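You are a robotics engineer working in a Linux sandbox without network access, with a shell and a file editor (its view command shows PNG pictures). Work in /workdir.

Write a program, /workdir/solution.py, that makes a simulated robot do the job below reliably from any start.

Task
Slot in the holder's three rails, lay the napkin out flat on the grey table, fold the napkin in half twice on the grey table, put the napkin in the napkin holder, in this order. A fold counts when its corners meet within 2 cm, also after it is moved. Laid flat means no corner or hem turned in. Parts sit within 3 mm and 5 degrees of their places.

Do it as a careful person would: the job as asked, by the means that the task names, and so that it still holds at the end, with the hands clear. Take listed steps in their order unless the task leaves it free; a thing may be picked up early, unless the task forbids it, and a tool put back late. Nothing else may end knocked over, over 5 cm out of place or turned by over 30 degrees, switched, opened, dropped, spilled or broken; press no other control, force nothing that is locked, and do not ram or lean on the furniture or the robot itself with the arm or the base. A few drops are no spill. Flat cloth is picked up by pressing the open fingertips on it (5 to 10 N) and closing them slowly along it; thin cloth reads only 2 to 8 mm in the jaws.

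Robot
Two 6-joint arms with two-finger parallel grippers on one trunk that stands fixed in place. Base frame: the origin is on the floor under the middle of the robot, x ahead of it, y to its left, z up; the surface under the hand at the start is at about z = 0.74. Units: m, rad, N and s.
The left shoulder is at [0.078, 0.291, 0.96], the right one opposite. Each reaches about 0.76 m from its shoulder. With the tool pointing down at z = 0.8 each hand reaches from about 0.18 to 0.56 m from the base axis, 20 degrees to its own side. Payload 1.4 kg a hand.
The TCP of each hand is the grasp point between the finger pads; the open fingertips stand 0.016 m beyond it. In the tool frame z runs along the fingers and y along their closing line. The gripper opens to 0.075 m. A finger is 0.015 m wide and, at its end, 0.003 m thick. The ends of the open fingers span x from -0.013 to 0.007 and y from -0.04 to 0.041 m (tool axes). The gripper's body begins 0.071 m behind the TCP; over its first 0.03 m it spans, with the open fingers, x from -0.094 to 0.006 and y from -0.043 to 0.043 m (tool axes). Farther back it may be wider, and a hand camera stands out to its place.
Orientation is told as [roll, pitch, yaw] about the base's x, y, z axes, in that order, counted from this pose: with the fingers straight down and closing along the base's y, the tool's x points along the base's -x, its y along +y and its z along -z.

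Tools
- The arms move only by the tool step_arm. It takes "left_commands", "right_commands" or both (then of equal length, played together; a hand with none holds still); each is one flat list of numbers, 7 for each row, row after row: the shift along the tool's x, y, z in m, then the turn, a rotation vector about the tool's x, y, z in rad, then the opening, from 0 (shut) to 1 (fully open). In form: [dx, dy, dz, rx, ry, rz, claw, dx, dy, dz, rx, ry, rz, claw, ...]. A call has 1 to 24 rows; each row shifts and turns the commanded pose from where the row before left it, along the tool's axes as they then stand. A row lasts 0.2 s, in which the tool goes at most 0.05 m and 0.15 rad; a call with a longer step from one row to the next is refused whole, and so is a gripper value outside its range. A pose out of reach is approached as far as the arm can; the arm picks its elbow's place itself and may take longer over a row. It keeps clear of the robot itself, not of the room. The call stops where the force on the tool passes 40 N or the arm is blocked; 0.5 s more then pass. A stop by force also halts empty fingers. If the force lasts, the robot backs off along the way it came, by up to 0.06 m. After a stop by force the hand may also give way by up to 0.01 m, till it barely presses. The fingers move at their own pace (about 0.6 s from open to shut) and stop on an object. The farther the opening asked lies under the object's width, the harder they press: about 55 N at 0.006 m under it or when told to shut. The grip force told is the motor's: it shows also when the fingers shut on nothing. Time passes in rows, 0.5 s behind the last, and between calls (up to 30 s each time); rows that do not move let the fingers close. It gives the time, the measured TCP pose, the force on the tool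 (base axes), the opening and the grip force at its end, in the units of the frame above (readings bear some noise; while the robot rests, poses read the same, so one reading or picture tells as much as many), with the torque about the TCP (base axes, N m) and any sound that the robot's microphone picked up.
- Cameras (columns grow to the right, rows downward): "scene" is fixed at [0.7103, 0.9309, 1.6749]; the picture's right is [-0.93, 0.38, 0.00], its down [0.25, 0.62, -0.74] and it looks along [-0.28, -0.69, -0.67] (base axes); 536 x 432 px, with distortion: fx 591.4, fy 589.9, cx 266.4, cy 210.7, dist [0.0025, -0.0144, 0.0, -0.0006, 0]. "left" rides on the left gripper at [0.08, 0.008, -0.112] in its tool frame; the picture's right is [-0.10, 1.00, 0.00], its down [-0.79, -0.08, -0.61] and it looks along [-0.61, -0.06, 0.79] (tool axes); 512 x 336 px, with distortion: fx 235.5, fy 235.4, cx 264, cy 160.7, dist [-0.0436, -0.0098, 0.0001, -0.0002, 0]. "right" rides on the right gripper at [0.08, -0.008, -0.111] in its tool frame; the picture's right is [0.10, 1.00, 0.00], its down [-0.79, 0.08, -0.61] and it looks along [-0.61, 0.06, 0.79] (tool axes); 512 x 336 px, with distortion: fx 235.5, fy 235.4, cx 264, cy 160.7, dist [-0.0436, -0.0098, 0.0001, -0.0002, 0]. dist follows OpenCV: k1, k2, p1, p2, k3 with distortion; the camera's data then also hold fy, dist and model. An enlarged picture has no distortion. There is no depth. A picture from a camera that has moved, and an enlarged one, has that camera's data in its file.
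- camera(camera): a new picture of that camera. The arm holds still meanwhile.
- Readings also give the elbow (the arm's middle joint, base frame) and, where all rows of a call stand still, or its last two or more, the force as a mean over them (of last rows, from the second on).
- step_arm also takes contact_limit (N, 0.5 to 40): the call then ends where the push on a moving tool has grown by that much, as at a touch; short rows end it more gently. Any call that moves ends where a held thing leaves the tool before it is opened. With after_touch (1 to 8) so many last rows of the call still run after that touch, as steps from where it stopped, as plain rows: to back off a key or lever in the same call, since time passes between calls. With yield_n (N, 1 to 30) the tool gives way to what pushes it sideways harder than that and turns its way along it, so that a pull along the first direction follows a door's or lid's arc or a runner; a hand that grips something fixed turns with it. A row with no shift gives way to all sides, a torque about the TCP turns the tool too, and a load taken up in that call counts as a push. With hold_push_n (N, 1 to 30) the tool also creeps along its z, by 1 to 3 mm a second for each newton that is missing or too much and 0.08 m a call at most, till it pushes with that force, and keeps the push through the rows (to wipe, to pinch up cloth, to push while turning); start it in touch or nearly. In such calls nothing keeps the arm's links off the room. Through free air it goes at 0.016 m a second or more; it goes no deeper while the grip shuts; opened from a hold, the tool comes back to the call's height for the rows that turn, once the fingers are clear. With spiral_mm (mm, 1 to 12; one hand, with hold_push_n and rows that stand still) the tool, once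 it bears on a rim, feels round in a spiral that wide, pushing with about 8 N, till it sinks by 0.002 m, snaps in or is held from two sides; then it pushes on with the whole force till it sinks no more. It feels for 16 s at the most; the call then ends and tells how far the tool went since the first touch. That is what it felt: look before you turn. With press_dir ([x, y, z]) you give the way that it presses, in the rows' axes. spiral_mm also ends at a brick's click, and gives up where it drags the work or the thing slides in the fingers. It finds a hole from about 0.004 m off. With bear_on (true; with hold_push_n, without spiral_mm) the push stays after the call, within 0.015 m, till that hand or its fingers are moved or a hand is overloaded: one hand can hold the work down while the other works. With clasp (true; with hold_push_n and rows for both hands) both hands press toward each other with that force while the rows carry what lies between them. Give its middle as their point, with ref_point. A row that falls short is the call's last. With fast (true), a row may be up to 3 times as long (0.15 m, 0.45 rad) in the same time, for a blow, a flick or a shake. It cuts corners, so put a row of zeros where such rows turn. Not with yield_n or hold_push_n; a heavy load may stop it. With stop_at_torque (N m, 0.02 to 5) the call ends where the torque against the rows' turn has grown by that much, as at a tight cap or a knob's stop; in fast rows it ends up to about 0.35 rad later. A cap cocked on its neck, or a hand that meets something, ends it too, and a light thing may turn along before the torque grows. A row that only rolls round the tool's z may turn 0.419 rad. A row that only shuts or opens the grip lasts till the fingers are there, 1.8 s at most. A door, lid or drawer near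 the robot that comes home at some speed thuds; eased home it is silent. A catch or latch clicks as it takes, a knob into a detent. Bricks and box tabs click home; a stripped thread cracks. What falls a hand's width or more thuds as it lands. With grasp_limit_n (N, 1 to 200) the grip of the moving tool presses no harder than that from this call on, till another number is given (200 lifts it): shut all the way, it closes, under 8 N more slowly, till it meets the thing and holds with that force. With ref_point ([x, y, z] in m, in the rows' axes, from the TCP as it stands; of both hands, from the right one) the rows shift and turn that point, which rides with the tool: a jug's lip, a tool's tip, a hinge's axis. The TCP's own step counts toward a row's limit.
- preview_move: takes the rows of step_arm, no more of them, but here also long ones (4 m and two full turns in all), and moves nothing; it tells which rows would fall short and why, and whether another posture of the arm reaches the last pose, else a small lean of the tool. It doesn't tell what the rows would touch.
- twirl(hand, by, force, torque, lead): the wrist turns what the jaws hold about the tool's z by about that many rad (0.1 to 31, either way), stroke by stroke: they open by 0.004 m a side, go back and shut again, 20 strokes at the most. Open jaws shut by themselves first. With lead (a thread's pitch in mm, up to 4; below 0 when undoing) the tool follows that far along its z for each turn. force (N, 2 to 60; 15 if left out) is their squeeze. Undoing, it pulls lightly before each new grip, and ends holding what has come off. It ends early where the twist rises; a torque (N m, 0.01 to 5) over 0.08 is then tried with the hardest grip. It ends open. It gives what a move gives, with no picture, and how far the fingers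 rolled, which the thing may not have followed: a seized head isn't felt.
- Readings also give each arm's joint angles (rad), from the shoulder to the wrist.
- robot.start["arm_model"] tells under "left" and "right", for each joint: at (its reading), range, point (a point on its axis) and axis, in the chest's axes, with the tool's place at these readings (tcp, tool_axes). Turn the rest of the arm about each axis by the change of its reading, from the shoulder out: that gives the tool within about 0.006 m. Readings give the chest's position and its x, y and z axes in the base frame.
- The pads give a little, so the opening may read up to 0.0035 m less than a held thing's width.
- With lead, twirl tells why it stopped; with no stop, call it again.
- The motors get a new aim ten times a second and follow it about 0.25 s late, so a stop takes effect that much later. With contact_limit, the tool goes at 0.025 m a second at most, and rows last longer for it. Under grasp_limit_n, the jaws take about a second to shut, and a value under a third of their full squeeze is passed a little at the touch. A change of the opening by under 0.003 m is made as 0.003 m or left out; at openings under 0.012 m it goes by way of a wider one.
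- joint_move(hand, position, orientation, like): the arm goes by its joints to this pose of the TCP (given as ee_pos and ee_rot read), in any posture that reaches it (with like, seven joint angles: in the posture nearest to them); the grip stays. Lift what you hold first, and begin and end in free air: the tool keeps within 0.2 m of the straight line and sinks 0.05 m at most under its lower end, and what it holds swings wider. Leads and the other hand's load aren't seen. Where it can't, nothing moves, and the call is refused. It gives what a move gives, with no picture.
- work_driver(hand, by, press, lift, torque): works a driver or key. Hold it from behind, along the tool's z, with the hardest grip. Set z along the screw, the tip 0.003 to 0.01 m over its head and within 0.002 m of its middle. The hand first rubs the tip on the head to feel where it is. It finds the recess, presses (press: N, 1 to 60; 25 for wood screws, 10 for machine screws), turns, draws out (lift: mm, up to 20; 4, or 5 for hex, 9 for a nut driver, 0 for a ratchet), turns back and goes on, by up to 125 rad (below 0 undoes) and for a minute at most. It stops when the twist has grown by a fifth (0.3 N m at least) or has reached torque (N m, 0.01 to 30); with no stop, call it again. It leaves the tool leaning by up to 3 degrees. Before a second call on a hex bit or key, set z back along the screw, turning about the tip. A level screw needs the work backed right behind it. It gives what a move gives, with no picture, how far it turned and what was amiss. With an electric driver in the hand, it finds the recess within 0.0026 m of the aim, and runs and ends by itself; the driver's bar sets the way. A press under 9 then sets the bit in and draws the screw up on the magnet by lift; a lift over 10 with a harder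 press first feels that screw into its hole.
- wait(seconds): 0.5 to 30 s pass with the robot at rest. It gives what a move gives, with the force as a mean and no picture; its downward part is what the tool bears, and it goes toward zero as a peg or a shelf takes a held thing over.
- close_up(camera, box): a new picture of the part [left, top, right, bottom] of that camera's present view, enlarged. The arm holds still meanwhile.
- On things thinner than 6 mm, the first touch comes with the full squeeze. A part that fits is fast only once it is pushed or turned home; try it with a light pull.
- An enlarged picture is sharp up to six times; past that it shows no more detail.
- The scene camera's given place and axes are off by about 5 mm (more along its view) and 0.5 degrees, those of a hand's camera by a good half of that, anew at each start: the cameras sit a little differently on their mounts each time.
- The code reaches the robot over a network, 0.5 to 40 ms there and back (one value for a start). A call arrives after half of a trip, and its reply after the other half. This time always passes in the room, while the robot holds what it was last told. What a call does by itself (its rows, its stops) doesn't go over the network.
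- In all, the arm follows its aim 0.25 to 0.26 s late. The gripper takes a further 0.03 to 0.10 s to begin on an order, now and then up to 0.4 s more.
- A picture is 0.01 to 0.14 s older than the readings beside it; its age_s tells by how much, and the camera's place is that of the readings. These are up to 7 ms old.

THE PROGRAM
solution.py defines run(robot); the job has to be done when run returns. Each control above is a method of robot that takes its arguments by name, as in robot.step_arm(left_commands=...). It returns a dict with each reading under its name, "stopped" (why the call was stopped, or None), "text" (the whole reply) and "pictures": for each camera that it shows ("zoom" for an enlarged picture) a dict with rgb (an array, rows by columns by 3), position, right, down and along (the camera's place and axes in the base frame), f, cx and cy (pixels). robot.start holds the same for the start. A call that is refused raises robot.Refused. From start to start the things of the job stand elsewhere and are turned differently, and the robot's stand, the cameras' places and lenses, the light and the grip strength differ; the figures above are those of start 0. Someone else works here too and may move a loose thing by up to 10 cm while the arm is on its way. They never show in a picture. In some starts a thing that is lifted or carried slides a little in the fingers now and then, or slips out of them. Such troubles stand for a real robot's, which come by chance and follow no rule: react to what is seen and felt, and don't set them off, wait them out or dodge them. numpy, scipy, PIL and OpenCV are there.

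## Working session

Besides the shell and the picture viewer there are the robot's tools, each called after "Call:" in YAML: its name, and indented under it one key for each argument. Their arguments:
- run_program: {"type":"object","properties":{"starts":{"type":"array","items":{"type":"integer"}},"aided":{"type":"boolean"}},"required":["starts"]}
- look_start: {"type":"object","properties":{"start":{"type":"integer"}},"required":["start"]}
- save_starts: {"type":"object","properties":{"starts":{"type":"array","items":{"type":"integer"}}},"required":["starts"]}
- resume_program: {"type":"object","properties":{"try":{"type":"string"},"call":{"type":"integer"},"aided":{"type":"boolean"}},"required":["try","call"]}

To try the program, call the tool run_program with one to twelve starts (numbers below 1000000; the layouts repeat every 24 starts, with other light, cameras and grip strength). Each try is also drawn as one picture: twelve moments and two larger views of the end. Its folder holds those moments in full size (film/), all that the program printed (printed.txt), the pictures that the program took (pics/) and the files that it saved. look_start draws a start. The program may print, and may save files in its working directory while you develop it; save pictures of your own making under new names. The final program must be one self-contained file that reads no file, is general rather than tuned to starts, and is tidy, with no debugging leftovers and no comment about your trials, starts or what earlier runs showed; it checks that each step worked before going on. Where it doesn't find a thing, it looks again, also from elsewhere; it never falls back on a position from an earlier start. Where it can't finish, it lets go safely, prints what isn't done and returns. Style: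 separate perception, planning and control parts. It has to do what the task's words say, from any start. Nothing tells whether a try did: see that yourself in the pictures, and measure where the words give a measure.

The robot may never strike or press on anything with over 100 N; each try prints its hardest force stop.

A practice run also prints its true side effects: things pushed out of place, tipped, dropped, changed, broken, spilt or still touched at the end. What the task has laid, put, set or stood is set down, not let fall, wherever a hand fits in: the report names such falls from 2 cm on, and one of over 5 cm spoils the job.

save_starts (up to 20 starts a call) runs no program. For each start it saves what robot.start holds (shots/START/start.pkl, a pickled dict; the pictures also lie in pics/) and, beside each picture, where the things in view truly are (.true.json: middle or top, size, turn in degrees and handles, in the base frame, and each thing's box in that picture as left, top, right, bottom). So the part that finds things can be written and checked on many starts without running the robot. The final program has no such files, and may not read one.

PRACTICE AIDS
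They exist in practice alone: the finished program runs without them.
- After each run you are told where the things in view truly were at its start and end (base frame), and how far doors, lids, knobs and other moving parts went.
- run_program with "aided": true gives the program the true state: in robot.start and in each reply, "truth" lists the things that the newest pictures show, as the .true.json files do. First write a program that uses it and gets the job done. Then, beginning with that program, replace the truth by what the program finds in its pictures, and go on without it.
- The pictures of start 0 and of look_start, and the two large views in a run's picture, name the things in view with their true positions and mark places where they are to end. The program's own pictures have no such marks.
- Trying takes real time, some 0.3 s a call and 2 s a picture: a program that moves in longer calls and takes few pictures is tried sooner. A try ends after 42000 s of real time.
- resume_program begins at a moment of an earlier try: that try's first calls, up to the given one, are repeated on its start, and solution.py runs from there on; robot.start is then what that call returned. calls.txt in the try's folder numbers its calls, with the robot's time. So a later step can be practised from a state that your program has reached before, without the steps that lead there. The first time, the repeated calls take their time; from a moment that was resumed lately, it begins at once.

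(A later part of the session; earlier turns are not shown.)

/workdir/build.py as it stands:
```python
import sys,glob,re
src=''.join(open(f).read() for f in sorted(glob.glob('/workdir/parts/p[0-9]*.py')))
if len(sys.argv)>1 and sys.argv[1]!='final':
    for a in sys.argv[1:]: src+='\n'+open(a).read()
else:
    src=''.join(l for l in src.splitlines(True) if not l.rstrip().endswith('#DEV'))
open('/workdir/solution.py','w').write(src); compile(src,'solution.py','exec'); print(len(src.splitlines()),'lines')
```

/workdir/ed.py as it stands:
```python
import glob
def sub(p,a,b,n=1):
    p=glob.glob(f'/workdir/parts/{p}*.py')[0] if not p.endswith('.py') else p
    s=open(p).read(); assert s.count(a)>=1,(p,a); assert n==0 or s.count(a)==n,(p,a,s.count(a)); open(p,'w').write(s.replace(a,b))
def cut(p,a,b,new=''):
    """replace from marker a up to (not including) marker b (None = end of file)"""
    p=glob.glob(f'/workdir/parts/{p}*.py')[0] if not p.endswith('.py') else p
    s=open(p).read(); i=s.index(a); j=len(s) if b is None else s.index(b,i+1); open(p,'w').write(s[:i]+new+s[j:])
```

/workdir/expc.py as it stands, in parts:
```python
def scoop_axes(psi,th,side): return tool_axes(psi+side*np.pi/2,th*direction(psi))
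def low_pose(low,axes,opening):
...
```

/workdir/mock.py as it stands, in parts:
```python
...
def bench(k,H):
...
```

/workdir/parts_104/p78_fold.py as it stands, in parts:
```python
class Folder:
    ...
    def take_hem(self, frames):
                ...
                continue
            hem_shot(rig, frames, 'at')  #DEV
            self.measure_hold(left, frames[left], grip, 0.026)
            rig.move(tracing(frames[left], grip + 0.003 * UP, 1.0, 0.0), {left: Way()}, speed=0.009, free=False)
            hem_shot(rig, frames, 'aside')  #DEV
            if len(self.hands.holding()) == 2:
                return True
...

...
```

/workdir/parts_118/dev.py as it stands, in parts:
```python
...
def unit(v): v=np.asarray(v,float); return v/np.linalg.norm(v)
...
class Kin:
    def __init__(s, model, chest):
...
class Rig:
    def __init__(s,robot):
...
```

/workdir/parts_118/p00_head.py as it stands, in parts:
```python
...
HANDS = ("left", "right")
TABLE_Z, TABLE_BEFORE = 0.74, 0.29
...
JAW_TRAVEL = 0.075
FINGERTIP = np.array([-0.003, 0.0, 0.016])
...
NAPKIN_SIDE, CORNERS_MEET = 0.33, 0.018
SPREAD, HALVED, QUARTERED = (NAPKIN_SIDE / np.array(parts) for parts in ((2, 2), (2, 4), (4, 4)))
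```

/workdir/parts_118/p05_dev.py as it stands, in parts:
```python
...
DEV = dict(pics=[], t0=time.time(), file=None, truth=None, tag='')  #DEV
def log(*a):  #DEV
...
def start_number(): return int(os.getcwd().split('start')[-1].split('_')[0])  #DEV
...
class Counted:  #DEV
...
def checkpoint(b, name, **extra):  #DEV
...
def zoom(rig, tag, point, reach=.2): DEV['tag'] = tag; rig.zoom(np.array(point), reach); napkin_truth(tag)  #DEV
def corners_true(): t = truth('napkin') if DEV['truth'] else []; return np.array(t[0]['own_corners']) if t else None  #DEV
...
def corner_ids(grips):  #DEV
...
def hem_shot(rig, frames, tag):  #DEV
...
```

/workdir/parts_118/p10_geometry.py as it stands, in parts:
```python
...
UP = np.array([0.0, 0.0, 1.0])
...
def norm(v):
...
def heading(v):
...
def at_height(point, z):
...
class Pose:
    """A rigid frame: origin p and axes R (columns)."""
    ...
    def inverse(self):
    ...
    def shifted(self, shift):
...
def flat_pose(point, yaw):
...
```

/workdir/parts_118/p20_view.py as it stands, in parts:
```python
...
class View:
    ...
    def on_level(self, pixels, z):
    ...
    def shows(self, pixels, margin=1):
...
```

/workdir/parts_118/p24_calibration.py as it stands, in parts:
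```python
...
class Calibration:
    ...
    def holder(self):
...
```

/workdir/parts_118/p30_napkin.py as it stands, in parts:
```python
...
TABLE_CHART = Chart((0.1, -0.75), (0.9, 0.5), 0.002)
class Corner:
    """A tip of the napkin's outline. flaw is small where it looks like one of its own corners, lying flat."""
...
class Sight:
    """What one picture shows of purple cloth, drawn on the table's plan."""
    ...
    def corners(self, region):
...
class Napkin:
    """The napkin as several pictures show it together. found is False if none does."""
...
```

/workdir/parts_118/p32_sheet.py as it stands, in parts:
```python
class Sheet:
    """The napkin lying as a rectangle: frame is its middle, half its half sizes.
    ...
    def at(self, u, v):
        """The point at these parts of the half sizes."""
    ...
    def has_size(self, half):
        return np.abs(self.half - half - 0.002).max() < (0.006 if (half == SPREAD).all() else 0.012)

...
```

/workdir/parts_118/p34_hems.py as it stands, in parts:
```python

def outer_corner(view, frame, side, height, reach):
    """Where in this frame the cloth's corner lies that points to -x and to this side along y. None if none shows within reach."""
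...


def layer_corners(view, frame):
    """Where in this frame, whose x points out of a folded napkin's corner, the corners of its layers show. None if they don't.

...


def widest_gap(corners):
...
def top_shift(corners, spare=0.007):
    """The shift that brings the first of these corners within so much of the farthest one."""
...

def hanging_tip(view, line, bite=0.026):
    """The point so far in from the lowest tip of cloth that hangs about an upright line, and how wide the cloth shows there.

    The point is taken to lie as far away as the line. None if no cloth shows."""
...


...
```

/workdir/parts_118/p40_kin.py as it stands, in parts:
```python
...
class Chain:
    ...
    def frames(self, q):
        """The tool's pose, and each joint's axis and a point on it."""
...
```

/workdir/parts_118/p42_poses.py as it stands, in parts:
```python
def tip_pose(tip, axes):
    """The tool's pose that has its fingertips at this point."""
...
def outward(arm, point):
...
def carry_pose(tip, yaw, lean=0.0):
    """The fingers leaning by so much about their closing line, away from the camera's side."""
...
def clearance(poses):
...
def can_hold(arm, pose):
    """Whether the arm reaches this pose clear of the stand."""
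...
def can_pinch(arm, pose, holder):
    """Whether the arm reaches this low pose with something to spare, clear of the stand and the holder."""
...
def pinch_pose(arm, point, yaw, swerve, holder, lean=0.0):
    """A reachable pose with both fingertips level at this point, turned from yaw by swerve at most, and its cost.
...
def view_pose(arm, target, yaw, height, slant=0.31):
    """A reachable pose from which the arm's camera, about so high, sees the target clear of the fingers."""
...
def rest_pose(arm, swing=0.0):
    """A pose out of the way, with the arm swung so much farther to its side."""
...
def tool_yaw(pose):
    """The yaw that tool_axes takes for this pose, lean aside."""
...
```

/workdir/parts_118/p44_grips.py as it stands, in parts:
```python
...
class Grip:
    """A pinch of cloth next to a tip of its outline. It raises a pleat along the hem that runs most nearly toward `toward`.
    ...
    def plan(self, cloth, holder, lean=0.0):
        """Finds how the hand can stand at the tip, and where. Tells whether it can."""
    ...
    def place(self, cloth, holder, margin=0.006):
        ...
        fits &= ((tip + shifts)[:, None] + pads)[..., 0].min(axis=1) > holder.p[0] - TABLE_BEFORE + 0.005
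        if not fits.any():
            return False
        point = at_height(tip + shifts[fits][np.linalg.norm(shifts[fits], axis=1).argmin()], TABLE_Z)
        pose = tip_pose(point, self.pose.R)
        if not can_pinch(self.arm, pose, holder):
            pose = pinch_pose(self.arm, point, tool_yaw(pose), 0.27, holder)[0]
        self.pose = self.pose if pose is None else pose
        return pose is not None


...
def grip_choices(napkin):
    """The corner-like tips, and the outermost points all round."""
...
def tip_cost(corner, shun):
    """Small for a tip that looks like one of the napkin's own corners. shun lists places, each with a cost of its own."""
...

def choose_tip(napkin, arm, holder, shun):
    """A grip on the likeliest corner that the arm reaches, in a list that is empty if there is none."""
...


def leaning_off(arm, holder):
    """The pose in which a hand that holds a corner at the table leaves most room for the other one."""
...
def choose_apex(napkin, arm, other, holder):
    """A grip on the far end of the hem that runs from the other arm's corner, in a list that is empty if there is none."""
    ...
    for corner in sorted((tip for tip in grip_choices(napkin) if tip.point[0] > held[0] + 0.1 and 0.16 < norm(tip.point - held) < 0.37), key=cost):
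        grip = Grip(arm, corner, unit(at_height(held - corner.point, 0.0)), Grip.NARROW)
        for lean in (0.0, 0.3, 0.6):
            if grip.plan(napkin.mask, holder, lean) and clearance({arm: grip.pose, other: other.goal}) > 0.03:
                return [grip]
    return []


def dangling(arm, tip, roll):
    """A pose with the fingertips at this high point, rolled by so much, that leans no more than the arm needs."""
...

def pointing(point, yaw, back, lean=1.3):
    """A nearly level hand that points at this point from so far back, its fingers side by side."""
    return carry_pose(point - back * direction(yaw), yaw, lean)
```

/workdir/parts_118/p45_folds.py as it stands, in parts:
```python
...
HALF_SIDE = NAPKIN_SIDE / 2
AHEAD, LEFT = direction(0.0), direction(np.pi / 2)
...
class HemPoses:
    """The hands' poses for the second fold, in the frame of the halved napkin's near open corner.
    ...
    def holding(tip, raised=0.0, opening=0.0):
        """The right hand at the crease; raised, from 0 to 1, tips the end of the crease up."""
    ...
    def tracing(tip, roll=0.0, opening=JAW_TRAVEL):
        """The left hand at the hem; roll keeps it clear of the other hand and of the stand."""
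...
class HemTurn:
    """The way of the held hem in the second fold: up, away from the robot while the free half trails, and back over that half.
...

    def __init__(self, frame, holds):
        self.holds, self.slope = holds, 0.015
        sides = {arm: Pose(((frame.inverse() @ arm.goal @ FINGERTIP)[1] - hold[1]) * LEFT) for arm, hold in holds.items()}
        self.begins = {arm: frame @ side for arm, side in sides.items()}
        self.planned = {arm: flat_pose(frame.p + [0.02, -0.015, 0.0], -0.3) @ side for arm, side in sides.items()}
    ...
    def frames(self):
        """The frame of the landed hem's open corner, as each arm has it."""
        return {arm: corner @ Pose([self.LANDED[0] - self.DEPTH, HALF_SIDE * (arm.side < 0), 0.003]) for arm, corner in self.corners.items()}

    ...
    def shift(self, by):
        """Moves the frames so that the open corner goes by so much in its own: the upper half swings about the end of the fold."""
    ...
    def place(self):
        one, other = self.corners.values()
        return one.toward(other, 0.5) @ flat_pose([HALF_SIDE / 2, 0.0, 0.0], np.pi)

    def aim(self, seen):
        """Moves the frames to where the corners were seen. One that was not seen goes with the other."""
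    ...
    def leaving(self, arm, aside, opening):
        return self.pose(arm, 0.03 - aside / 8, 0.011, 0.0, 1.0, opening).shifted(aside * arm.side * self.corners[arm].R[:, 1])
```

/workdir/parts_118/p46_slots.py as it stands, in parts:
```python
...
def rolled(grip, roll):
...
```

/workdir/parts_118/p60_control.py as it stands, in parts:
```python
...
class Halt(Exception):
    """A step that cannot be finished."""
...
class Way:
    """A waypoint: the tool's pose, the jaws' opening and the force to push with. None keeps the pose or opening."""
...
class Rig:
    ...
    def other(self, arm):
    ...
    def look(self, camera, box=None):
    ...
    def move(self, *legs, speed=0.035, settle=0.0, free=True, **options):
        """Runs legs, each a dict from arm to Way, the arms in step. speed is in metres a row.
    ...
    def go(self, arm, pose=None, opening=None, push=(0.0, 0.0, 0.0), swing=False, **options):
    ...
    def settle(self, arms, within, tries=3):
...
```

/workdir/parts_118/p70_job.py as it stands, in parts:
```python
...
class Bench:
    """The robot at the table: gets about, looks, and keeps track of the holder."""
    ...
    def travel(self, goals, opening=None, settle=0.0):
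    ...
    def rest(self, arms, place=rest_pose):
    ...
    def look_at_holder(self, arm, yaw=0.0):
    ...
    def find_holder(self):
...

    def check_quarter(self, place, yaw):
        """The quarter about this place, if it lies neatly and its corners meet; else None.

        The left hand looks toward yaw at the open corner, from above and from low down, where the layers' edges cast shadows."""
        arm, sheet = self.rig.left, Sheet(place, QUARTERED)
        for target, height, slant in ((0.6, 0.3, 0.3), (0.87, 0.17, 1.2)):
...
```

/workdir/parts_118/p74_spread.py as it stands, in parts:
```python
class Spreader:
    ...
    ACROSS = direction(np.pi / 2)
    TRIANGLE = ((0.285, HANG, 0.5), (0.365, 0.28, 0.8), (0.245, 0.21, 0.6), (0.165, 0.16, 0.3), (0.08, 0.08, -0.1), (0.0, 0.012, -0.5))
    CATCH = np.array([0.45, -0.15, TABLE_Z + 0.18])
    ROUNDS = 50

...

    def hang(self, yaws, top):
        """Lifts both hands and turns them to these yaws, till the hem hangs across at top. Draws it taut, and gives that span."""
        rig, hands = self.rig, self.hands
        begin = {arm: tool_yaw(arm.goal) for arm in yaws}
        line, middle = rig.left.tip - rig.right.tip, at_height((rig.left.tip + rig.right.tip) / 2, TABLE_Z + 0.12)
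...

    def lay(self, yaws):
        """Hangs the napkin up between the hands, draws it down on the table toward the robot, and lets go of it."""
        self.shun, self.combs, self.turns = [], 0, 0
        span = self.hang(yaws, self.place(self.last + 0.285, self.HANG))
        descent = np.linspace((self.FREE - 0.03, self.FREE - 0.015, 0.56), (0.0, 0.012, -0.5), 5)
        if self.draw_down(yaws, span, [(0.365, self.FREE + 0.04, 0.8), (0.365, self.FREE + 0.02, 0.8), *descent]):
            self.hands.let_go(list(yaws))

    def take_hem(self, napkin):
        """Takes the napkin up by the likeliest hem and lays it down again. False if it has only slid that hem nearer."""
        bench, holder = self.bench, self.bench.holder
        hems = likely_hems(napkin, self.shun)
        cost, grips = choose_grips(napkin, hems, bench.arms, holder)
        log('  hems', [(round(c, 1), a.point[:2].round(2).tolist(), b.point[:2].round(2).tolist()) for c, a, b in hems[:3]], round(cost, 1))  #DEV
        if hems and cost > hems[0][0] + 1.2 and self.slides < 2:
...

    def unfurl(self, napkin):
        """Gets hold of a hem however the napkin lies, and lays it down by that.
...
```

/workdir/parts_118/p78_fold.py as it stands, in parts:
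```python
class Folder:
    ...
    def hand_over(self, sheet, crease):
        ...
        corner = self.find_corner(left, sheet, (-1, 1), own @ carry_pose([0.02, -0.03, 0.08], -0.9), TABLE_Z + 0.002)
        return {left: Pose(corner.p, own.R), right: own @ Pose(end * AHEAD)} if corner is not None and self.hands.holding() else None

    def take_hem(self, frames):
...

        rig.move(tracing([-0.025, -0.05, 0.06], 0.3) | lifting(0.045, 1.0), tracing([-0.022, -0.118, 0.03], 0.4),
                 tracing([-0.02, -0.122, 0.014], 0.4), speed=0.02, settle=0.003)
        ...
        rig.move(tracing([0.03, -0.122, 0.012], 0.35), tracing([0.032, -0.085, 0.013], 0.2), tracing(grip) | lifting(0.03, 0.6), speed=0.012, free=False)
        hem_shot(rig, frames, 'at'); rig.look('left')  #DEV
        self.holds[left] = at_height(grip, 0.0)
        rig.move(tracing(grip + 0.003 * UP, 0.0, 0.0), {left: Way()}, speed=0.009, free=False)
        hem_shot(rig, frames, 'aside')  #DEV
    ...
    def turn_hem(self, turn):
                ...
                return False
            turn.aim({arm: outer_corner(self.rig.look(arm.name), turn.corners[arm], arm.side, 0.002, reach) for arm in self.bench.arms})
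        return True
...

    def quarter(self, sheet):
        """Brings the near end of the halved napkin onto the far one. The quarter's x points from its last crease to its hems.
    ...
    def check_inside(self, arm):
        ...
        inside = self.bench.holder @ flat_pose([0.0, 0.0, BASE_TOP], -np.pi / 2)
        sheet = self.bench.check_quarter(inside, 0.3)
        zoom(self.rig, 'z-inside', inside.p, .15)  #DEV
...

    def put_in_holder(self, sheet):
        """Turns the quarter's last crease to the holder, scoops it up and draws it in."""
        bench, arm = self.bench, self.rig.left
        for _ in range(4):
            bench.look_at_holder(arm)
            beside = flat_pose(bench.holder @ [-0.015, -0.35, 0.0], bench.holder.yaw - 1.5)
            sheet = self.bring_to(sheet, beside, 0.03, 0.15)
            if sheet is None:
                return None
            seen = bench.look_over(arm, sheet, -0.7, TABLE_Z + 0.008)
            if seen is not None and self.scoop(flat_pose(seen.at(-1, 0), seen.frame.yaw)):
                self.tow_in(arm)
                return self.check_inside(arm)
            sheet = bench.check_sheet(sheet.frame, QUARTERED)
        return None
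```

```bash
cd /workdir && cat > e.py <<'EOF'
from ed import *
# ---- spreader
cut('p34','\n\ndef hanging_tip',None,'')
cut('p44','\n\ndef pointing',None,'')
cut('p44','def dangling',None,'''def dangling(arm, tip):
    """A pose with the fingertips at this high point that leans no more than the arm needs."""
    poses = [carry_pose(tip, heading(outward(arm, tip)), lean) for lean in np.arange(0.0, 1.9, 0.1)]
    return next((more for pose, more in zip(poses, poses[1:]) if can_hold(arm, pose)), poses[-1])
''')
sub('p44','''        if not fits.any():
            return False
        point = at_height(tip + shifts[fits][np.linalg.norm(shifts[fits], axis=1).argmin()], TABLE_Z)
        pose = tip_pose(point, self.pose.R)
        if not can_pinch(self.arm, pose, holder):
            pose = pinch_pose(self.arm, point, tool_yaw(pose), 0.27, holder)[0]
        self.pose = self.pose if pose is None else pose
        return pose is not None
''','''        return fits.any() and self.stand_at(tip + shifts[fits][np.linalg.norm(shifts[fits], axis=1).argmin()], holder)

    def stand_at(self, point, holder):
        pose = tip_pose(at_height(point, TABLE_Z), self.pose.R)
        if not can_pinch(self.arm, pose, holder):
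            pose = pinch_pose(self.arm, pose @ FINGERTIP, tool_yaw(pose), 0.27, holder)[0]
        self.pose = self.pose if pose is None else pose
        return pose is not None


class EndGrip(Grip):
    """A pinch across the end of a napkin that lies in a line, whether that end is flat or rolled."""

    at_corner = False

    def place(self, cloth, holder, margin=0.038):
        points = TABLE_CHART.point(np.argwhere(cloth), TABLE_Z)
        points = points[np.linalg.norm(points - self.corner.point, axis=1) < 0.08]
        tip = min(points, key=self.toward.dot, default=self.corner.point)
        ring = points[np.abs(np.linalg.norm(points - tip, axis=1) - margin) < 0.003]
        return len(ring) > 0 and self.stand_at(ring.mean(axis=0), holder)
''')
cut('p44','def choose_tip','def leaning_off','''def choose_edge(napkin, arm, holder, shun):
    """A grip on a hem, a hand's width from the likeliest corner that the arm reaches, in a list that is empty if there is none."""
    for corner in sorted(grip_choices(napkin), key=lambda corner: tip_cost(corner, shun)):
        grips = [Grip(arm, corner, outward(arm, corner.point), Grip.NARROW)]
        for hem, inward in itertools.permutations(corner.hems):
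            beside = napkin.points[np.abs((napkin.points - corner.point) @ hem - 0.085) < 0.003]
            edge = min(beside, key=inward.dot, default=corner.point)
            if norm(edge - corner.point - 0.085 * hem) < 0.02:
                grips.append(Grip(arm, Corner(edge, inward, (hem, -hem), 4.5), hem * np.sign(hem @ grips[0].toward), Grip.NARROW))
        reached = [grip for grip in grips if grip.plan(napkin.mask, holder)]
        if reached:
            return [min(reached, key=lambda grip: grip.cost + (grip.corner is corner))]
    return []


def choose_end(napkin, arm, other, holder):
    """A grip on the end of the napkin that lies farthest from the other arm's, in a list that is empty if there is none."""
    tip = napkin.points[np.linalg.norm(napkin.points - other.tip, axis=1).argmax()]
    toward = unit(at_height(other.tip - tip, 0.0))
    return clear_of(EndGrip(arm, Corner(tip, toward, (toward, toward), 4.5), toward, Grip.NARROW), other, napkin, holder)


def clear_of(grip, other, napkin, holder):
    """The grip in a list, which is empty if it can't be made clear of the other arm."""
    for lean in (0.0, 0.3, 0.6):
        if grip.plan(napkin.mask, holder, lean) and clearance({grip.arm: grip.pose, other: other.goal}) > 0.03:
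            return [grip]
    return []


''')
sub('p44','''        grip = Grip(arm, corner, unit(at_height(held - corner.point, 0.0)), Grip.NARROW)
        for lean in (0.0, 0.3, 0.6):
            if grip.plan(napkin.mask, holder, lean) and clearance({arm: grip.pose, other: other.goal}) > 0.03:
                return [grip]
''','''        grips = clear_of(Grip(arm, corner, unit(at_height(held - corner.point, 0.0)), Grip.NARROW), other, napkin, holder)
        if grips:
            return grips
''')
sub('p74','''    TRIANGLE = ((0.285, HANG, 0.5), (0.365,''','''    TRIANGLE = ((0.365,''')
sub('p74','''    CATCH = np.array([0.45, -0.15, TABLE_Z + 0.18])
''','')
cut('p74','    def lay(self, yaws)','    def take_hem','''    def lay(self, yaws):
        """Hangs the napkin up between the hands, draws it down on the table toward the robot, and lets go of it.

        Where so little of it lies on the table that it might slip over the edge, the right hand keeps hold."""
        self.shun, self.combs, self.turns = [], 0, 0
        span = self.hang(yaws)
        descent = np.linspace((self.FREE - 0.03, self.FREE - 0.015, 0.56), (0.0, 0.012, -0.5), 5)
        if self.draw_down(yaws, span, [(0.365, self.FREE + 0.04, 0.8), (0.365, self.FREE + 0.02, 0.8), *descent]):
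            napkin = Napkin([Sight(self.rig.look(hand)) for hand in HANDS], self.bench.keep_out)
            lying = napkin.found and napkin.area * (napkin.points[:, 0] > self.last + 0.08).mean()
            log(f'LYING {lying:.3f}')  #DEV
            self.hands.let_go(list(yaws) if lying > 0.012 else [self.rig.left])

''')
sub('p74','''    def hang(self, yaws, top):
        """Lifts both hands and turns them to these yaws, till the hem hangs across at top. Draws it taut, and gives that span."""
        rig, hands = self.rig, self.hands
''','''    def hang(self, yaws):
        """Lifts both hands and turns them to these yaws, till the cloth hangs across between them. Draws it taut, and gives that span."""
        rig, hands, top = self.rig, self.hands, self.place(self.last + 0.285, self.HANG)
''')
cut('p74','    def unfurl',None,'''    def glance(self, arm, target, yaw):
        """The napkin as this hand's camera sees it from over the target."""
        self.bench.travel({arm: view_pose(arm, target, yaw, 0.33, 0.4) or rest_pose(arm)}, JAW_TRAVEL)
        DEV['tag'] = 'glance-' + arm.name  #DEV
        return Napkin([Sight(self.rig.look(arm.name))], self.bench.keep_out)

    def take_far_end(self):
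        """The right hand lets the napkin hang and draws it down in a line. Tells whether the left one then takes the end that hung lowest."""
        holder, (left, right) = self.bench.holder, self.bench.arms
        foot = np.array([self.last + 0.12, min(holder.p[1] - 0.16, 0.06), TABLE_Z])
        self.rig.go(right, right.goal.shifted(0.1 * UP))
        self.bench.travel({right: dangling(right, foot + 0.43 * UP)})
        zoom(self.rig, 'z-dangle', foot + 0.2 * UP, 0.25)  #DEV
        self.rig.go(right, carry_pose(foot + [0.0, -0.35, 0.09], 1.0), speed=0.025, free=False)
        if not self.hands.holding():
            return False
        napkin = self.glance(left, foot - 0.12 * self.ACROSS, -1.2)
        grips = choose_end(napkin, left, right, holder) if napkin.found else []
        log('CATCH', corner_ids(grips) or 'none')  #DEV
        return bool(self.take(grips))

    def unfurl(self, napkin):
        """Gets hold of a hem however the napkin lies, and lays it down by that.

        Whatever it hangs from, its lowest point is a corner. Held up by both, its lowest point is a corner next to that one."""
        bench, holder, (left, right) = self.bench, self.bench.holder, self.bench.arms
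        grips = choose_edge(napkin, right, holder, self.shun) or choose_edge(napkin, left, holder, self.shun)
        if not grips:
            raise Halt("the napkin lies out of reach")
        log('GRIPS', [(g.corner.point[:2].round(3).tolist(), round(g.corner.flaw, 1), round(float(g.cost), 2)) for g in grips], f"U:{corner_ids(grips)}")  #DEV
        bench.rest([self.rig.other(grips[0].arm)])
        if not self.take(grips) or grips[0].arm is left:
            return
        self.shun, yaws = [], {arm: -arm.side * np.pi / 2 for arm in bench.arms}
        if not self.take_far_end() or not self.draw_down(yaws, self.hang(yaws) - 0.015, self.TRIANGLE):
            return
        self.hands.let_go([right])
        self.rig.go(left, leaning_off(left, holder), speed=0.02)
        napkin = self.glance(right, self.place(self.last + 0.17, 0.0), 1.2)
        grips = choose_apex(napkin, right, left, holder) if napkin.found else []
        log('APEX', f"{np.linalg.norm(corners_true() - left.tip, axis=1).argmin() if corners_true() is not None else ''}{corner_ids(grips)}")  #DEV
        if self.take(grips) and left in self.hands.holding():
            self.lay(yaws | {right: grips[0].yaw})
''')
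# ---- fold
cut('p34','def outer_corner','def layer_corners','''def outer_corner(view, frame, side, height, reach, slants=(0.8,)):
    """Where in this frame the cloth's corner lies that points to -x and to this side along y. None if none shows within reach.

    It is the mean of the outermost points in the directions with these slants, which lies between the corners of two layers."""
    rows, columns = np.nonzero(ndimage.binary_opening(view.purple > 0.14, np.ones((3, 3))))
    pixels = np.c_[columns, rows]
    points = view.on_level(pixels, frame.p[2] + height)
    local = frame.inverse() @ points

    def outermost(among, slant):
        return among[np.argsort(local[among, 0] - slant * side * local[among, 1])[:5]]

    near = np.flatnonzero((np.abs(local[:, :2]) < reach + 0.04).all(axis=1) & ((points - view.pose.p) @ view.pose.R[:, 2] > 0))
    tip = outermost(near, 0.8)
    if len(near) < 300 or not view.shows(pixels[tip], 3).all() or np.abs(local[tip, :2]).max() > reach:
        return None
    near = near[np.linalg.norm(local[near] - local[tip].mean(axis=0), axis=1) < 0.03]
    return at_height(np.mean([local[outermost(near, slant)] for slant in slants], axis=(0, 1)), 0.0)


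''')
sub('p78','''            turn.aim({arm: outer_corner(self.rig.look(arm.name), turn.corners[arm], arm.side, 0.002, reach) for arm in self.bench.arms})''',
'''            turn.aim({arm: outer_corner(self.rig.look(arm.name), turn.corners[arm], arm.side, 0.002, reach, slants)
                      for arm, slants in zip(self.bench.arms, ((0.35, 2.8), (0.8,)))})''')
sub('p78','''        return {left: Pose(corner.p, own.R), right: own @ Pose(end * AHEAD)} if corner is not None and self.hands.holding() else None
''','''        if corner is None or not self.hands.holding():
            return None
        return {left: self.feel_table(Pose(at_height(corner.p, TABLE_Z), own.R)), right: own @ Pose(end * AHEAD)}

    def feel_table(self, frame):
        """This frame of the open corner, at the height at which the left hand's lower finger meets the table before it."""
        arm = self.rig.left
        high, low, down = (frame @ HemPoses.tracing([-0.03, -0.05, z], 0.25) for z in (0.06, 0.015, 0.0))
        self.rig.move({arm: Way(high, JAW_TRAVEL)}, {arm: Way(low)}, speed=0.02, settle=0.003)
        self.hands.touch_down({arm: down})
        height = (arm.pose @ down.inverse() @ frame @ [-0.03, -0.05, 0.0])[2] - TABLE_Z
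        log('  FELT', round(height * 1000, 1))  #DEV
        self.rig.go(arm, low, speed=0.02)
        return frame.shifted(np.clip(height, -0.01, 0.012) * UP)
''')
sub('p78','lifting(0.045, 1.0)','lifting(0.05, 1.0)')
sub('p78','''        hem_shot(rig, frames, 'at'); rig.look('left')  #DEV
        self.holds[left] = at_height(grip, 0.0)
''','''        hem_shot(rig, frames, 'at')  #DEV
        seen = outer_corner(rig.look("left"), frames[left], 1, 0.022, 0.03)
        log('  held', None if seen is None else (seen[:2] * 1000).round())  #DEV
        self.holds[left] = at_height(grip if seen is None else grip - 0.4 * (seen + seen[1] * AHEAD), 0.0)
''')
EOF
python e.py && cat t86.py | head -40; cat t85.py | head -30; python ft.py '118*' | head -30
```

```text
exec(open('t82.py').read().split("for d in sorted({")[0])
def shot_at(d,L,H,tag,yaw):
    i=[i for i,l in enumerate(L) if l.startswith('HEM '+tag+' ') and np.array_equal(np.array(ast.literal_eval(l[l.index('[['):])),H[tag])][0]
    l=[l for l in L[:i] if l.startswith('NAPKIN')][-1]; W=np.array(ast.literal_eval(l[l.index('[['):l.index(']]')+2]))/1000
    Rz=rot(yaw*UP); fr=Pose(at_height((W-H[tag][:4]/1000@Rz.T).mean(0),TABLE_Z),Rz)
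    k=int([l for l in L[i:] if l.startswith('  pic') and 'left' in l][0].split()[1]); return load(f'{d}/rec/{k:03d}.pkl')['view'],fr
for (d,n),(H,t,b,ft,fb) in R.items():
    L=open(d+'/log.txt').readlines(); X=H['left']; tl=(X[t]+X[b]-H['land'][ft]-H['land'][fb])/2
    if 'at0.065' not in H or norm((X[fb]-X[ft])[:2])>30 or norm(tl[:2])>25: continue
    v,fr=shot_at(d,L,H,'at0.065',-.3); old,(a,c)=oc(v,fr,1,.002,.045,(.35,2.8)); e=tl+((a+c)/2-old)*1000
    v,fr=shot_at(d,L,H,'at',-.55); o,(a,c)=oc(v,fr,1,.018,.02,(.35,2.8))
    print(d[5:],n,f(e),f(o*1000),f(a*1000),f(c*1000),'z',X[[t,b],2]); A.append([*e[:2],*o[:2]*1000,a[0]*1000,c[1]*1000,X[[t,b],2].max()])
A=np.array(A); A=A[A[:,6]<13]; print(A.mean(0).round(1),A.std(0).round(1))
for cols in ([2,3],[4,5]):
  for k in (0,1):
    M=np.c_[A[:,cols],np.ones(len(A))]; w=np.linalg.lstsq(M,A[:,k],rcond=None)[0]; print(cols,k,w.round(2),(A[:,k]-M@w).std().round(1),(A[:,k]-A[:,cols[k]]).std().round(1))
from ft import *
f=lambda v:'(%+3d,%+3d)'%tuple(v[:2])
for d,n,r,H,t,b,ft,fb in rows(sys.argv[1]):
    if n>1: continue
    lo=lambda k:(H[k][ft]+H[k][fb])/2; up=lambda k:(H[k][t]+H[k][b])/2
    print(d[-3:],'ready',f(up('ready')),'at',up('at').round(),'aside',up('aside').round(),'land',up('land').round(),'left',f(up('left')),'low land->left',f(lo('left')-lo('land')),'top-low',f(up('left')-lo('left')))
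run        rounds Fnear     Ffar      hold(t-b) hold-tip | L2-L1     L4-L3     top-low@land  @left  aimerr  max
118:188 1  3 ( +2, +2) ( -2, +0) ( +6, +0) (-32,+56) (-16,-12) ( +2, +1) (+13,-12) ( +1,-12) ( +9,+19)  20 z [6 1 3 5]
118:189 1  1 ( -4, +1) ( -7, +3) ( -4, -3) (-45,+49) (-16, -5) ( -2, -1) ( +2,-14) ( -9,-14) ( -2,+15)  24 z [1 1 2 9]
118:189 2  2 ( -2,+10) ( -4, +1) ( -5, +1) (-44,+48) (-17, -7) ( -5, +1) ( -2,-16) (-12,-11) ( -1,+14)  26 z [1 1 2 3]
118:190 1  2 (+13,+13) (+17, +1) ( +6, -2) (-41,+41) ( +5, +1) (+15, +5) (+16, -9) ( +8, +2) (-14, +1)  18 z [ 1  1 10  3]
118:191 1  4 (+14, +5) ( +7,-15) (+14, -1) (-33,+53) ( -1, +7) (+17, +5) (+26, -6) ( +7,-32) ( -3, +6)  38 z [1 1 6 4]
118:192 1  5 (+15, +2) (+12, -3) (+18, -5) (-22,+60) ( +0, -2) (+15, +4) (+25, +2) (+19, +5) ( -3, +5)  28 z [ 1  2 15 14]
118:193 1  4 ( -2, +0) ( -2, +1) ( +4, -3) (-40,+44) (-72,-150) (-93,+98) (+80,+21) (+76,+27) (-34,-75) 167 z [1 1 1 9]
118:194 1  1 ( +2, -2) ( -1, -9) ( +5, +3) (-38,+67) (-11, -4) (-10, -3) (+10, +3) ( -4, +0) ( +8,+14)  15 z [1 1 2 8]
118:194 2  3 ( -2, +2) ( +4, +6) ( +1, -1) (-34,+67) ( -5,-10) ( +0, +1) (+16,+12) ( +6,+11) ( +0, +6)  19 z [1 2 1 1]
mean         ( +3, +4) ( +2, +0) ( +3, -1) (-36,+55) ( -8, -5) ( +2, +1) (+11, -5) ( +1, -2) ( +0,+11)
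std          ( +7, +4) ( +8, +4) ( +7, +2) ( +7, +9) ( +8, +4) ( +8, +2) ( +8, +9) (+10, +9) ( +7, +6)
```

```bash
cd /workdir && cat > e.py <<'EOF'
from ed import *
sub('p45','''    def __init__(self, frame, holds):
        self.holds, self.slope = holds, 0.015
        sides = {arm: Pose(((frame.inverse() @ arm.goal @ FINGERTIP)[1] - hold[1]) * LEFT) for arm, hold in holds.items()}
''','''    def __init__(self, frames, holds):
        self.holds, self.slope = holds, 0.015
        frame = next(frame for arm, frame in frames.items() if arm.side < 0)
        sides = {arm: Pose([0.0, (frame.inverse() @ arm.goal @ FINGERTIP)[1] - hold[1], frames[arm].p[2] - frame.p[2]]) for arm, hold in holds.items()}
''')
sub('p45','HALF_SIDE * (arm.side < 0), 0.003])','HALF_SIDE * (arm.side < 0), 0.004])')
sub('p45','''        return one.toward(other, 0.5) @ flat_pose([HALF_SIDE / 2, 0.0, 0.0], np.pi)''','''        middle = one.toward(other, 0.5)
        return middle @ flat_pose([HALF_SIDE / 2, 0.0, TABLE_Z - middle.p[2]], np.pi)''')
sub('p45','0.03 - aside / 8, 0.011, 0.0','0.03 - aside / 8, 0.012, 0.0')
cut('p78','    def quarter','    def scoop','''    def land(self, turn):
        """Lays the held hem on the lower one. The left hand lets go of it, and gives the layers' corners as it then sees them."""
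        left = self.rig.left
        self.follow(turn, [HemTurn.LANDED], 0.012)
        self.rig.settle(self.bench.arms, 0.003)
        hem_shot(self.rig, turn.corners, 'land')  #DEV
        self.release(turn, left)
        hem_shot(self.rig, turn.corners, 'left')  #DEV
        self.open_corners = [turn.corners[left].p]
        corners = self.see_corners(turn.corners[left])
        if corners is not None: log('MEND', round(widest_gap(corners) * 1000), (top_shift(corners)[:2] * 1000).round(), (corners[:, :2] * 1000).round().tolist())  #DEV
        return corners

    def quarter(self, sheet):
        """Brings the near end of the halved napkin onto the far one. The quarter's x points from its last crease to its hems.

        The right hand keeps hold while the left one looks at the corners. Where the top one is off, that takes it again and shifts it."""
        frames = self.hand_over(sheet, self.crease)
        self.open_corners = [sheet.at(-1, 1), sheet.at(1, 1)]
        if frames is None or not any(self.take_hem(frames) for _ in range(2)):
            return None
        turn = HemTurn(frames, self.holds)
        if not self.turn_hem(turn):
            return None
        corners, before = self.land(turn), 0.05
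        while corners is not None and CORNERS_MEET < widest_gap(corners) < before - 0.004 and norm(top_shift(corners)) > 0.007:
            if not self.take_hem(turn.frames):
                return None
            turn.shift(top_shift(corners))
            corners, before = self.land(turn), widest_gap(corners)
        self.release(turn, self.rig.right)
        if corners is not None and widest_gap(corners) > 1.5 * CORNERS_MEET:
            return None
        return self.bench.check_sheet(turn.place, QUARTERED)

''')
sub('p78','''        sheet = self.bench.check_quarter(inside, 0.3)''','''        sheet = self.bench.check_quarter(arm, inside, 0.3)''')
cut('p78','    def put_in_holder',None,'''    def put_in_holder(self, sheet):
        """Turns the quarter's last crease to the holder and, if its corners meet, scoops it up and draws it in."""
        bench, (left, right) = self.bench, self.bench.arms
        for _ in range(4):
            bench.look_at_holder(left)
            beside = flat_pose(bench.holder @ [-0.015, -0.35, 0.0], bench.holder.yaw - 1.5)
            sheet = self.bring_to(sheet, beside, 0.03, 0.15)
            sheet = sheet and bench.check_quarter(right, sheet.frame, 0.8)
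            if sheet is None:
                return None
            if 'noput' in DEV: return sheet  #DEV
            bench.rest([right])
            seen = bench.look_over(left, sheet, -0.7, TABLE_Z + 0.008)
            if seen is not None and self.scoop(flat_pose(seen.at(-1, 0), seen.frame.yaw)):
                self.tow_in(left)
                return self.check_inside(left)
            sheet = bench.check_sheet(sheet.frame, QUARTERED)
        return None
''')
sub('p70','''    def check_quarter(self, place, yaw):''','''    def check_quarter(self, arm, place, yaw):''')
sub('p70','''        The left hand looks toward yaw''','''        The hand looks toward yaw''')
sub('p70','''        arm, sheet = self.rig.left, Sheet(place, QUARTERED)''','''        sheet = Sheet(place, QUARTERED)''')
sub('p32','''(0.006 if (half == SPREAD).all() else 0.012)''','''(0.006 if (half == SPREAD).all() else 0.014)''')
EOF
python e.py && cat > exp.py <<'EOF'
@guarded
def run(robot):
    robot=Counted(robot); DEV['limit']=2000; DEV['truth']=robot.start.get('truth'); DEV['noput']=1
    b=Bench(robot); b.find_holder(); S=Spreader(b); F=Folder(b); misses=0
    for attempt in range(6):
        sheet=F.halve(S.lay_flat(F.open_corners or ([np.zeros(3)] if start_number()%2 else []),anew=misses==2))
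        misses = 0 if sheet else misses % 2 + 1
        log('FOLD1', bool(sheet)); sheet and checkpoint(b, f'half_{DEV["calls"]}')
        sheet = sheet and F.quarter(sheet)
        if not misses: log('FOLD2', bool(sheet)); checkpoint(b, f'quarter_{DEV["calls"]}', frame=sheet and (sheet.frame.p, sheet.frame.R), corners=F.open_corners)
        if sheet: log('PUT', bool(F.put_in_holder(sheet)))
        F.hands.put_down()
EOF
python build.py expc.py exp.py && python t86.py '11[78]*' 2>&1 | tail -5; grep -n "CHECKPOINT half" runs/118_start19[34]/log.txt; grep -n "GRIPS\|CHECKPOINT round" runs/118_start194/log.txt | head -8
```

```text
3234 lines
[5.1 3.2 9.  3.1 8.4 8.8 5.7] [6.2 4.9 4.6 9.1 4.4 4.9 2.6]
[2, 3] 0 [0.4  0.48 0.06] 4.2 6.7
[2, 3] 1 [-0.05  0.38  2.5 ] 3.5 6.6
[4, 5] 0 [ 0.21  0.81 -3.82] 4.5 6.6
[4, 5] 1 [-0.23  0.69 -0.86] 3.6 4.1
runs/118_start193/log.txt:598:CHECKPOINT half_349 call 349
runs/118_start194/log.txt:266:CHECKPOINT half_131 call 131
runs/118_start194/log.txt:757:CHECKPOINT half_420 call 420
67:CHECKPOINT round_35 call 35
70:GRIPS [([0.358, -0.085], 1.1, 0.0), ([0.487, -0.297], 0.9, 0.38)] toward*:32
153:CHECKPOINT round_71 call 71
415:CHECKPOINT round_216 call 216
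417:GRIPS [([0.419, -0.07], 1.3, 0.0)] U:0
530:CHECKPOINT round_288 call 288
532:GRIPS [([0.266, -0.285], 2.5, 0.0)] U:b
642:CHECKPOINT round_357 call 357
```

```bash
cd /workdir && sed -i "s/DEV\['limit'\]=2000/DEV['limit']=650/" exp.py && python build.py expc.py exp.py
```

```text
3234 lines
```

Call:
run_program:
  starts: [195,197,218]
  aided: true

```text
start 195: the program ran to its end; ended at 326 s after 199 calls; force stops 0; side effects: napkin is still touched; picture: runs/119_start195/film.png
truly, at the start (base frame, m): rhinestone rail middle [0.255, 0.262, 0.752], turned -94.0 degrees; rhinestone rail middle [0.207, 0.322, 0.752], turned 90.0 degrees; rhinestone rail middle [0.297, 0.345, 0.752], turned 89.0 degrees; napkin middle [0.425, -0.049, 0.754], its own corners [[0.468, -0.017, 0.741], [0.518, -0.084, 0.741], [0.451, -0.183, 0.741], [0.314, 0.034, 0.741]], 36% lying open; grey table top [0.545, 0.03, 0.74], turned -90.0 degrees; napkin holder top [0.49, 0.305, 0.748], turned -90.0 degrees; napkin holder middle [0.49, 0.305, 0.766], turned -90.0 degrees; little drawer middle [0.449, 0.515, 0.755], turned -90.0 degrees; little drawer middle [0.294, 0.555, 0.755], turned -90.0 degrees; chest top middle [0.455, 0.658, 0.755], turned -90.0 degrees; little drawer middle [0.294, 0.68, 0.755], turned -90.0 degrees
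truly, at the end (base frame, m): rhinestone rail middle [0.255, 0.262, 0.752], turned -94.0 degrees; rhinestone rail middle [0.207, 0.322, 0.752], turned 90.0 degrees; rhinestone rail middle [0.297, 0.345, 0.752], turned 89.0 degrees; napkin middle [0.362, -0.197, 0.774], its own corners [[0.381, -0.173, 0.772], [0.342, -0.081, 0.741], [0.388, -0.144, 0.741], [0.307, -0.29, 0.775]], 22% lying open; grey table top [0.545, 0.03, 0.74], turned -90.0 degrees; napkin holder top [0.49, 0.305, 0.748], turned -90.0 degrees; red tape gun middle [0.399, -0.476, 0.769], turned 10.0 degrees; brown carton left wall middle [0.395, -0.665, 0.748], turned to 2.0 degrees (shut 90.0, open 0.0); brown carton left bottom flap middle [0.308, -0.665, 0.748], turned to 0.0 degrees (shut 90.0, open 0.0); napkin holder middle [0.49, 0.305, 0.766], turned -90.0 degrees
truly, parts that move: brown carton left bottom flap turns from 90 (shut) to 0 (open) degrees: 0 at the start, 0 to 0 on the way, 0 at the end; brown carton left wall turns from 90 (shut) to 0 (open) degrees: 2 at the start, 2 to 2 on the way, 2 at the end; brown carton front bottom flap turns from 90 (shut) to 0 (open) degrees: 0 at the start, 0 to 0 on the way, 0 at the end; brown carton left top flap turns from 90 (shut) to 0 (open) degrees: 0 at the start, 0 to 0 on the way, 0 at the end

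start 197: the program ran to its end; ended at 269 s after 173 calls; force stops 0; side effects: napkin is still touched; picture: runs/119_start197/film.png
truly, at the start (base frame, m): rhinestone rail middle [0.275, 0.223, 0.752], turned -90.0 degrees; rhinestone rail middle [0.333, 0.14, 0.752], turned -84.0 degrees; rhinestone rail middle [0.389, 0.204, 0.752], turned -89.0 degrees; napkin middle [0.512, -0.21, 0.759], its own corners [[0.538, -0.168, 0.741], [0.608, -0.231, 0.743], [0.516, -0.357, 0.741], [0.448, -0.176, 0.741]], 30% lying open; grey table top [0.595, -0.07, 0.74], turned -90.0 degrees; napkin holder top [0.54, 0.205, 0.748], turned -90.0 degrees; napkin holder middle [0.54, 0.205, 0.766], turned -90.0 degrees; little drawer middle [0.344, 0.455, 0.755], turned -90.0 degrees; little drawer middle [0.499, 0.415, 0.755], turned -90.0 degrees; little drawer middle [0.344, 0.58, 0.755], turned -90.0 degrees
truly, at the end (base frame, m): rhinestone rail middle [0.275, 0.223, 0.752], turned -90.0 degrees; rhinestone rail middle [0.333, 0.14, 0.752], turned -84.0 degrees; rhinestone rail middle [0.389, 0.204, 0.752], turned -89.0 degrees; napkin middle [0.319, -0.111, 0.749], its own corners [[0.243, -0.095, 0.744], [0.454, 0.017, 0.754], [0.277, 0.026, 0.77], [0.258, -0.237, 0.741]], 42% lying open; grey table top [0.595, -0.07, 0.74], turned -90.0 degrees; napkin holder top [0.54, 0.205, 0.748], turned -90.0 degrees; napkin holder middle [0.54, 0.205, 0.766], turned -90.0 degrees; red tape gun middle [0.449, -0.576, 0.769], turned 10.0 degrees
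truly, parts that move: brown carton left bottom flap turns from 90 (shut) to 0 (open) degrees: 0 at the start, 0 to 0 on the way, 0 at the end; brown carton left wall turns from 90 (shut) to 0 (open) degrees: 2 at the start, 2 to 2 on the way, 2 at the end; brown carton front bottom flap turns from 90 (shut) to 0 (open) degrees: 0 at the start, 0 to 0 on the way, 0 at the end; brown carton left top flap turns from 90 (shut) to 0 (open) degrees: 0 at the start, 0 to 0 on the way, 0 at the end

start 218: the program ran to its end; ended at 299 s after 195 calls; force stops 0; side effects: napkin is still touched; picture: runs/119_start218/film.png
truly, at the start (base frame, m): rhinestone rail middle [0.294, 0.263, 0.752], turned -86.0 degrees; rhinestone rail middle [0.34, 0.225, 0.752], turned -86.0 degrees; rhinestone rail middle [0.379, 0.228, 0.752], turned -91.0 degrees; napkin middle [0.462, -0.142, 0.756], its own corners [[0.494, -0.1, 0.741], [0.538, -0.132, 0.757], [0.489, -0.286, 0.741], [0.357, -0.078, 0.741]], 32% lying open; grey table top [0.595, -0.07, 0.74], turned -90.0 degrees; napkin holder top [0.54, 0.205, 0.748], turned -90.0 degrees; napkin holder middle [0.54, 0.205, 0.766], turned -90.0 degrees; little drawer middle [0.344, 0.455, 0.755], turned -90.0 degrees; little drawer middle [0.499, 0.415, 0.755], turned -90.0 degrees; little drawer middle [0.344, 0.58, 0.755], turned -90.0 degrees; chest top middle [0.505, 0.558, 0.755], turned -90.0 degrees
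truly, at the end (base frame, m): rhinestone rail middle [0.294, 0.263, 0.752], turned -86.0 degrees; rhinestone rail middle [0.34, 0.225, 0.752], turned -86.0 degrees; rhinestone rail middle [0.379, 0.228, 0.752], turned -91.0 degrees; napkin middle [0.576, -0.123, 0.993], its own corners [[0.519, -0.018, 0.934], [0.57, 0.053, 1.051], [0.467, -0.188, 0.865], [0.566, -0.239, 1.088]], 36% lying open; grey table top [0.595, -0.07, 0.74], turned -90.0 degrees; napkin holder top [0.54, 0.205, 0.748], turned -90.0 degrees; napkin holder middle [0.54, 0.205, 0.766], turned -90.0 degrees; red tape gun middle [0.449, -0.576, 0.769], turned 10.0 degrees
truly, parts that move: brown carton left wall turns from 90 (shut) to 0 (open) degrees: 2 at the start, 2 to 2 on the way, 2 at the end; brown carton left bottom flap turns from 90 (shut) to 0 (open) degrees: 0 at the start, 0 to 0 on the way, 0 at the end; brown carton front bottom flap turns from 90 (shut) to 0 (open) degrees: 0 at the start, 0 to 0 on the way, 0 at the end
```

```bash
cd /workdir && python st.py '119*'; grep -h "LYING\|FELT\|held \|MEND\|Error" runs/119*/log.txt | grep -v TEXT
```

```text
195:  >.36 | U:- ca a01 TOW >.38 | U:a c3 a32 TOW >.37 | U:a watchdog [647]
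197:  >.3 | U:- c0 a03 TOW >.35 | U:- cb watchdog [648]
218:  >.32 | T*:32 TOW >.4 | U:0 cc a21 TOW >.31 | U:d c1 watchdog [649]
LYING 0.008
LYING 0.004
LYING 0.004
LYING 0.009
LYING 0.006
```

```bash
cd /workdir && cat sv.py lib.py | head -60; grep -B4 "LYING" runs/119*/log.txt | grep pic
```

```text
# python sv.py run cam tagprefix cols scale [crop l,t,r,b] [slice]
from lib import *
import re
ims=[]; os.system('rm -f view/a.png')
for run in sum([sorted(glob.glob('runs/'+g)) for g in sys.argv[1].split(',')],[]):
  for cam in sys.argv[2].split(','):
    L=[m for m in re.findall(r'  pic (\d+) (\w+) (\S+)',open(run+'/log.txt').read()) if m[1]==cam and any(m[2].startswith(t) for t in sys.argv[3].split(','))]
    for n,c,t in eval('L[%s]'%(sys.argv[7] if len(sys.argv)>7 else ':')):
        d=pickle.load(open(f'{run}/rec/{int(n):03d}.pkl','rb')); im=cv2.imdecode(d['pic']['rgb'],1); sc=float(sys.argv[5])
        if c=='scene': im=cv2.resize(im,(512,412))[38:374]
        if len(sys.argv)>6 and sys.argv[6]!='-': l,t0,r,bm=eval(sys.argv[6]); im=im[t0:bm,l:r]
        im=cv2.resize(im,None,fx=sc,fy=sc,interpolation=cv2.INTER_AREA if sc<1 else cv2.INTER_CUBIC); text(im,f"{run.split('start')[-1]}:{n} {t}"); ims.append(im)
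grid(ims,'view/a.png',int(sys.argv[4])); print(len(ims))
import glob,pickle,json,sys,time,os
src=''.join(open(f).read() for f in sorted(glob.glob('/workdir/parts/p[0-9]*.py')))
exec(compile(src,'all_parts','exec'))
from grid import grid
np.set_printoptions(precision=4, suppress=True, linewidth=170)
def big(v,s=1): return cv2.resize(v.rgb[...,::-1].copy(),None,fx=s,fy=s,interpolation=cv2.INTER_CUBIC)
def dots(im,P,col,s=1,r=1):
    for p in np.reshape(P,(-1,2)): cv2.circle(im,tuple((((p+.5)*s-.5)*16).astype(int)),int(r*16),col,-1,cv2.LINE_AA,4)
def text(im,t,y=14): cv2.putText(im,t,(3,y),0,0.5,(0,0,0),3); cv2.putText(im,t,(3,y),0,0.5,(0,255,255),1)
def load(f):
    d=pickle.load(open(f,'rb')); d['pic']['rgb']=cv2.imdecode(d['pic']['rgb'],1)[...,::-1].copy(); d['view']=View(d['pic'],d['grey']); d['file']=f
    d['pose']={h:Pose(d['r'][h+'_ee_pos'],Rotation.from_euler('xyz',d['r'][h+'_ee_rot']).as_matrix()@FINGERS_DOWN) for h in HANDS}
    if 'cal' in d: d['view'].pose=Pose(*d['cal']); d['pose']={h:Pose(*d['tools'][h]) for h in HANDS}
    if d['cam']!='scene': d['view'].mark_fingers(d['pose'][d['cam']],d['r'][d['cam']+'_gripper_width'])
    if 'fingers' in d: d['view'].hidden=np.unpackbits(d['fingers']).reshape(d['view'].light.shape)>0
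    return d
def recs(run): return [load(f) for f in sorted(glob.glob(f'/workdir/runs/{run}/rec/*.pkl'))]
def shot(k):
    return pickle.load(open(f'/workdir/shots/{k}/start.pkl','rb')), json.load(open(f'/workdir/shots/{k}/pics/000_scene.true.json'))['things']
runs/119_start195/log.txt-  pic 25 left z-hang
runs/119_start195/log.txt-  pic 26 right z-hang
runs/119_start195/log.txt-  pic 38 left z-hang
runs/119_start195/log.txt-  pic 39 right z-hang
runs/119_start197/log.txt-  pic 26 left z-hang
runs/119_start197/log.txt-  pic 27 right z-hang
runs/119_start218/log.txt-  pic 20 left z-hang
runs/119_start218/log.txt-  pic 21 right z-hang
runs/119_start218/log.txt-  pic 33 left z-hang
runs/119_start218/log.txt-  pic 34 right z-hang
```

```bash
cd /workdir && python sv.py '119_start218,119_start195' left,right,scene z-hang 4 0.6 - '-2:'
```

```text
12
```

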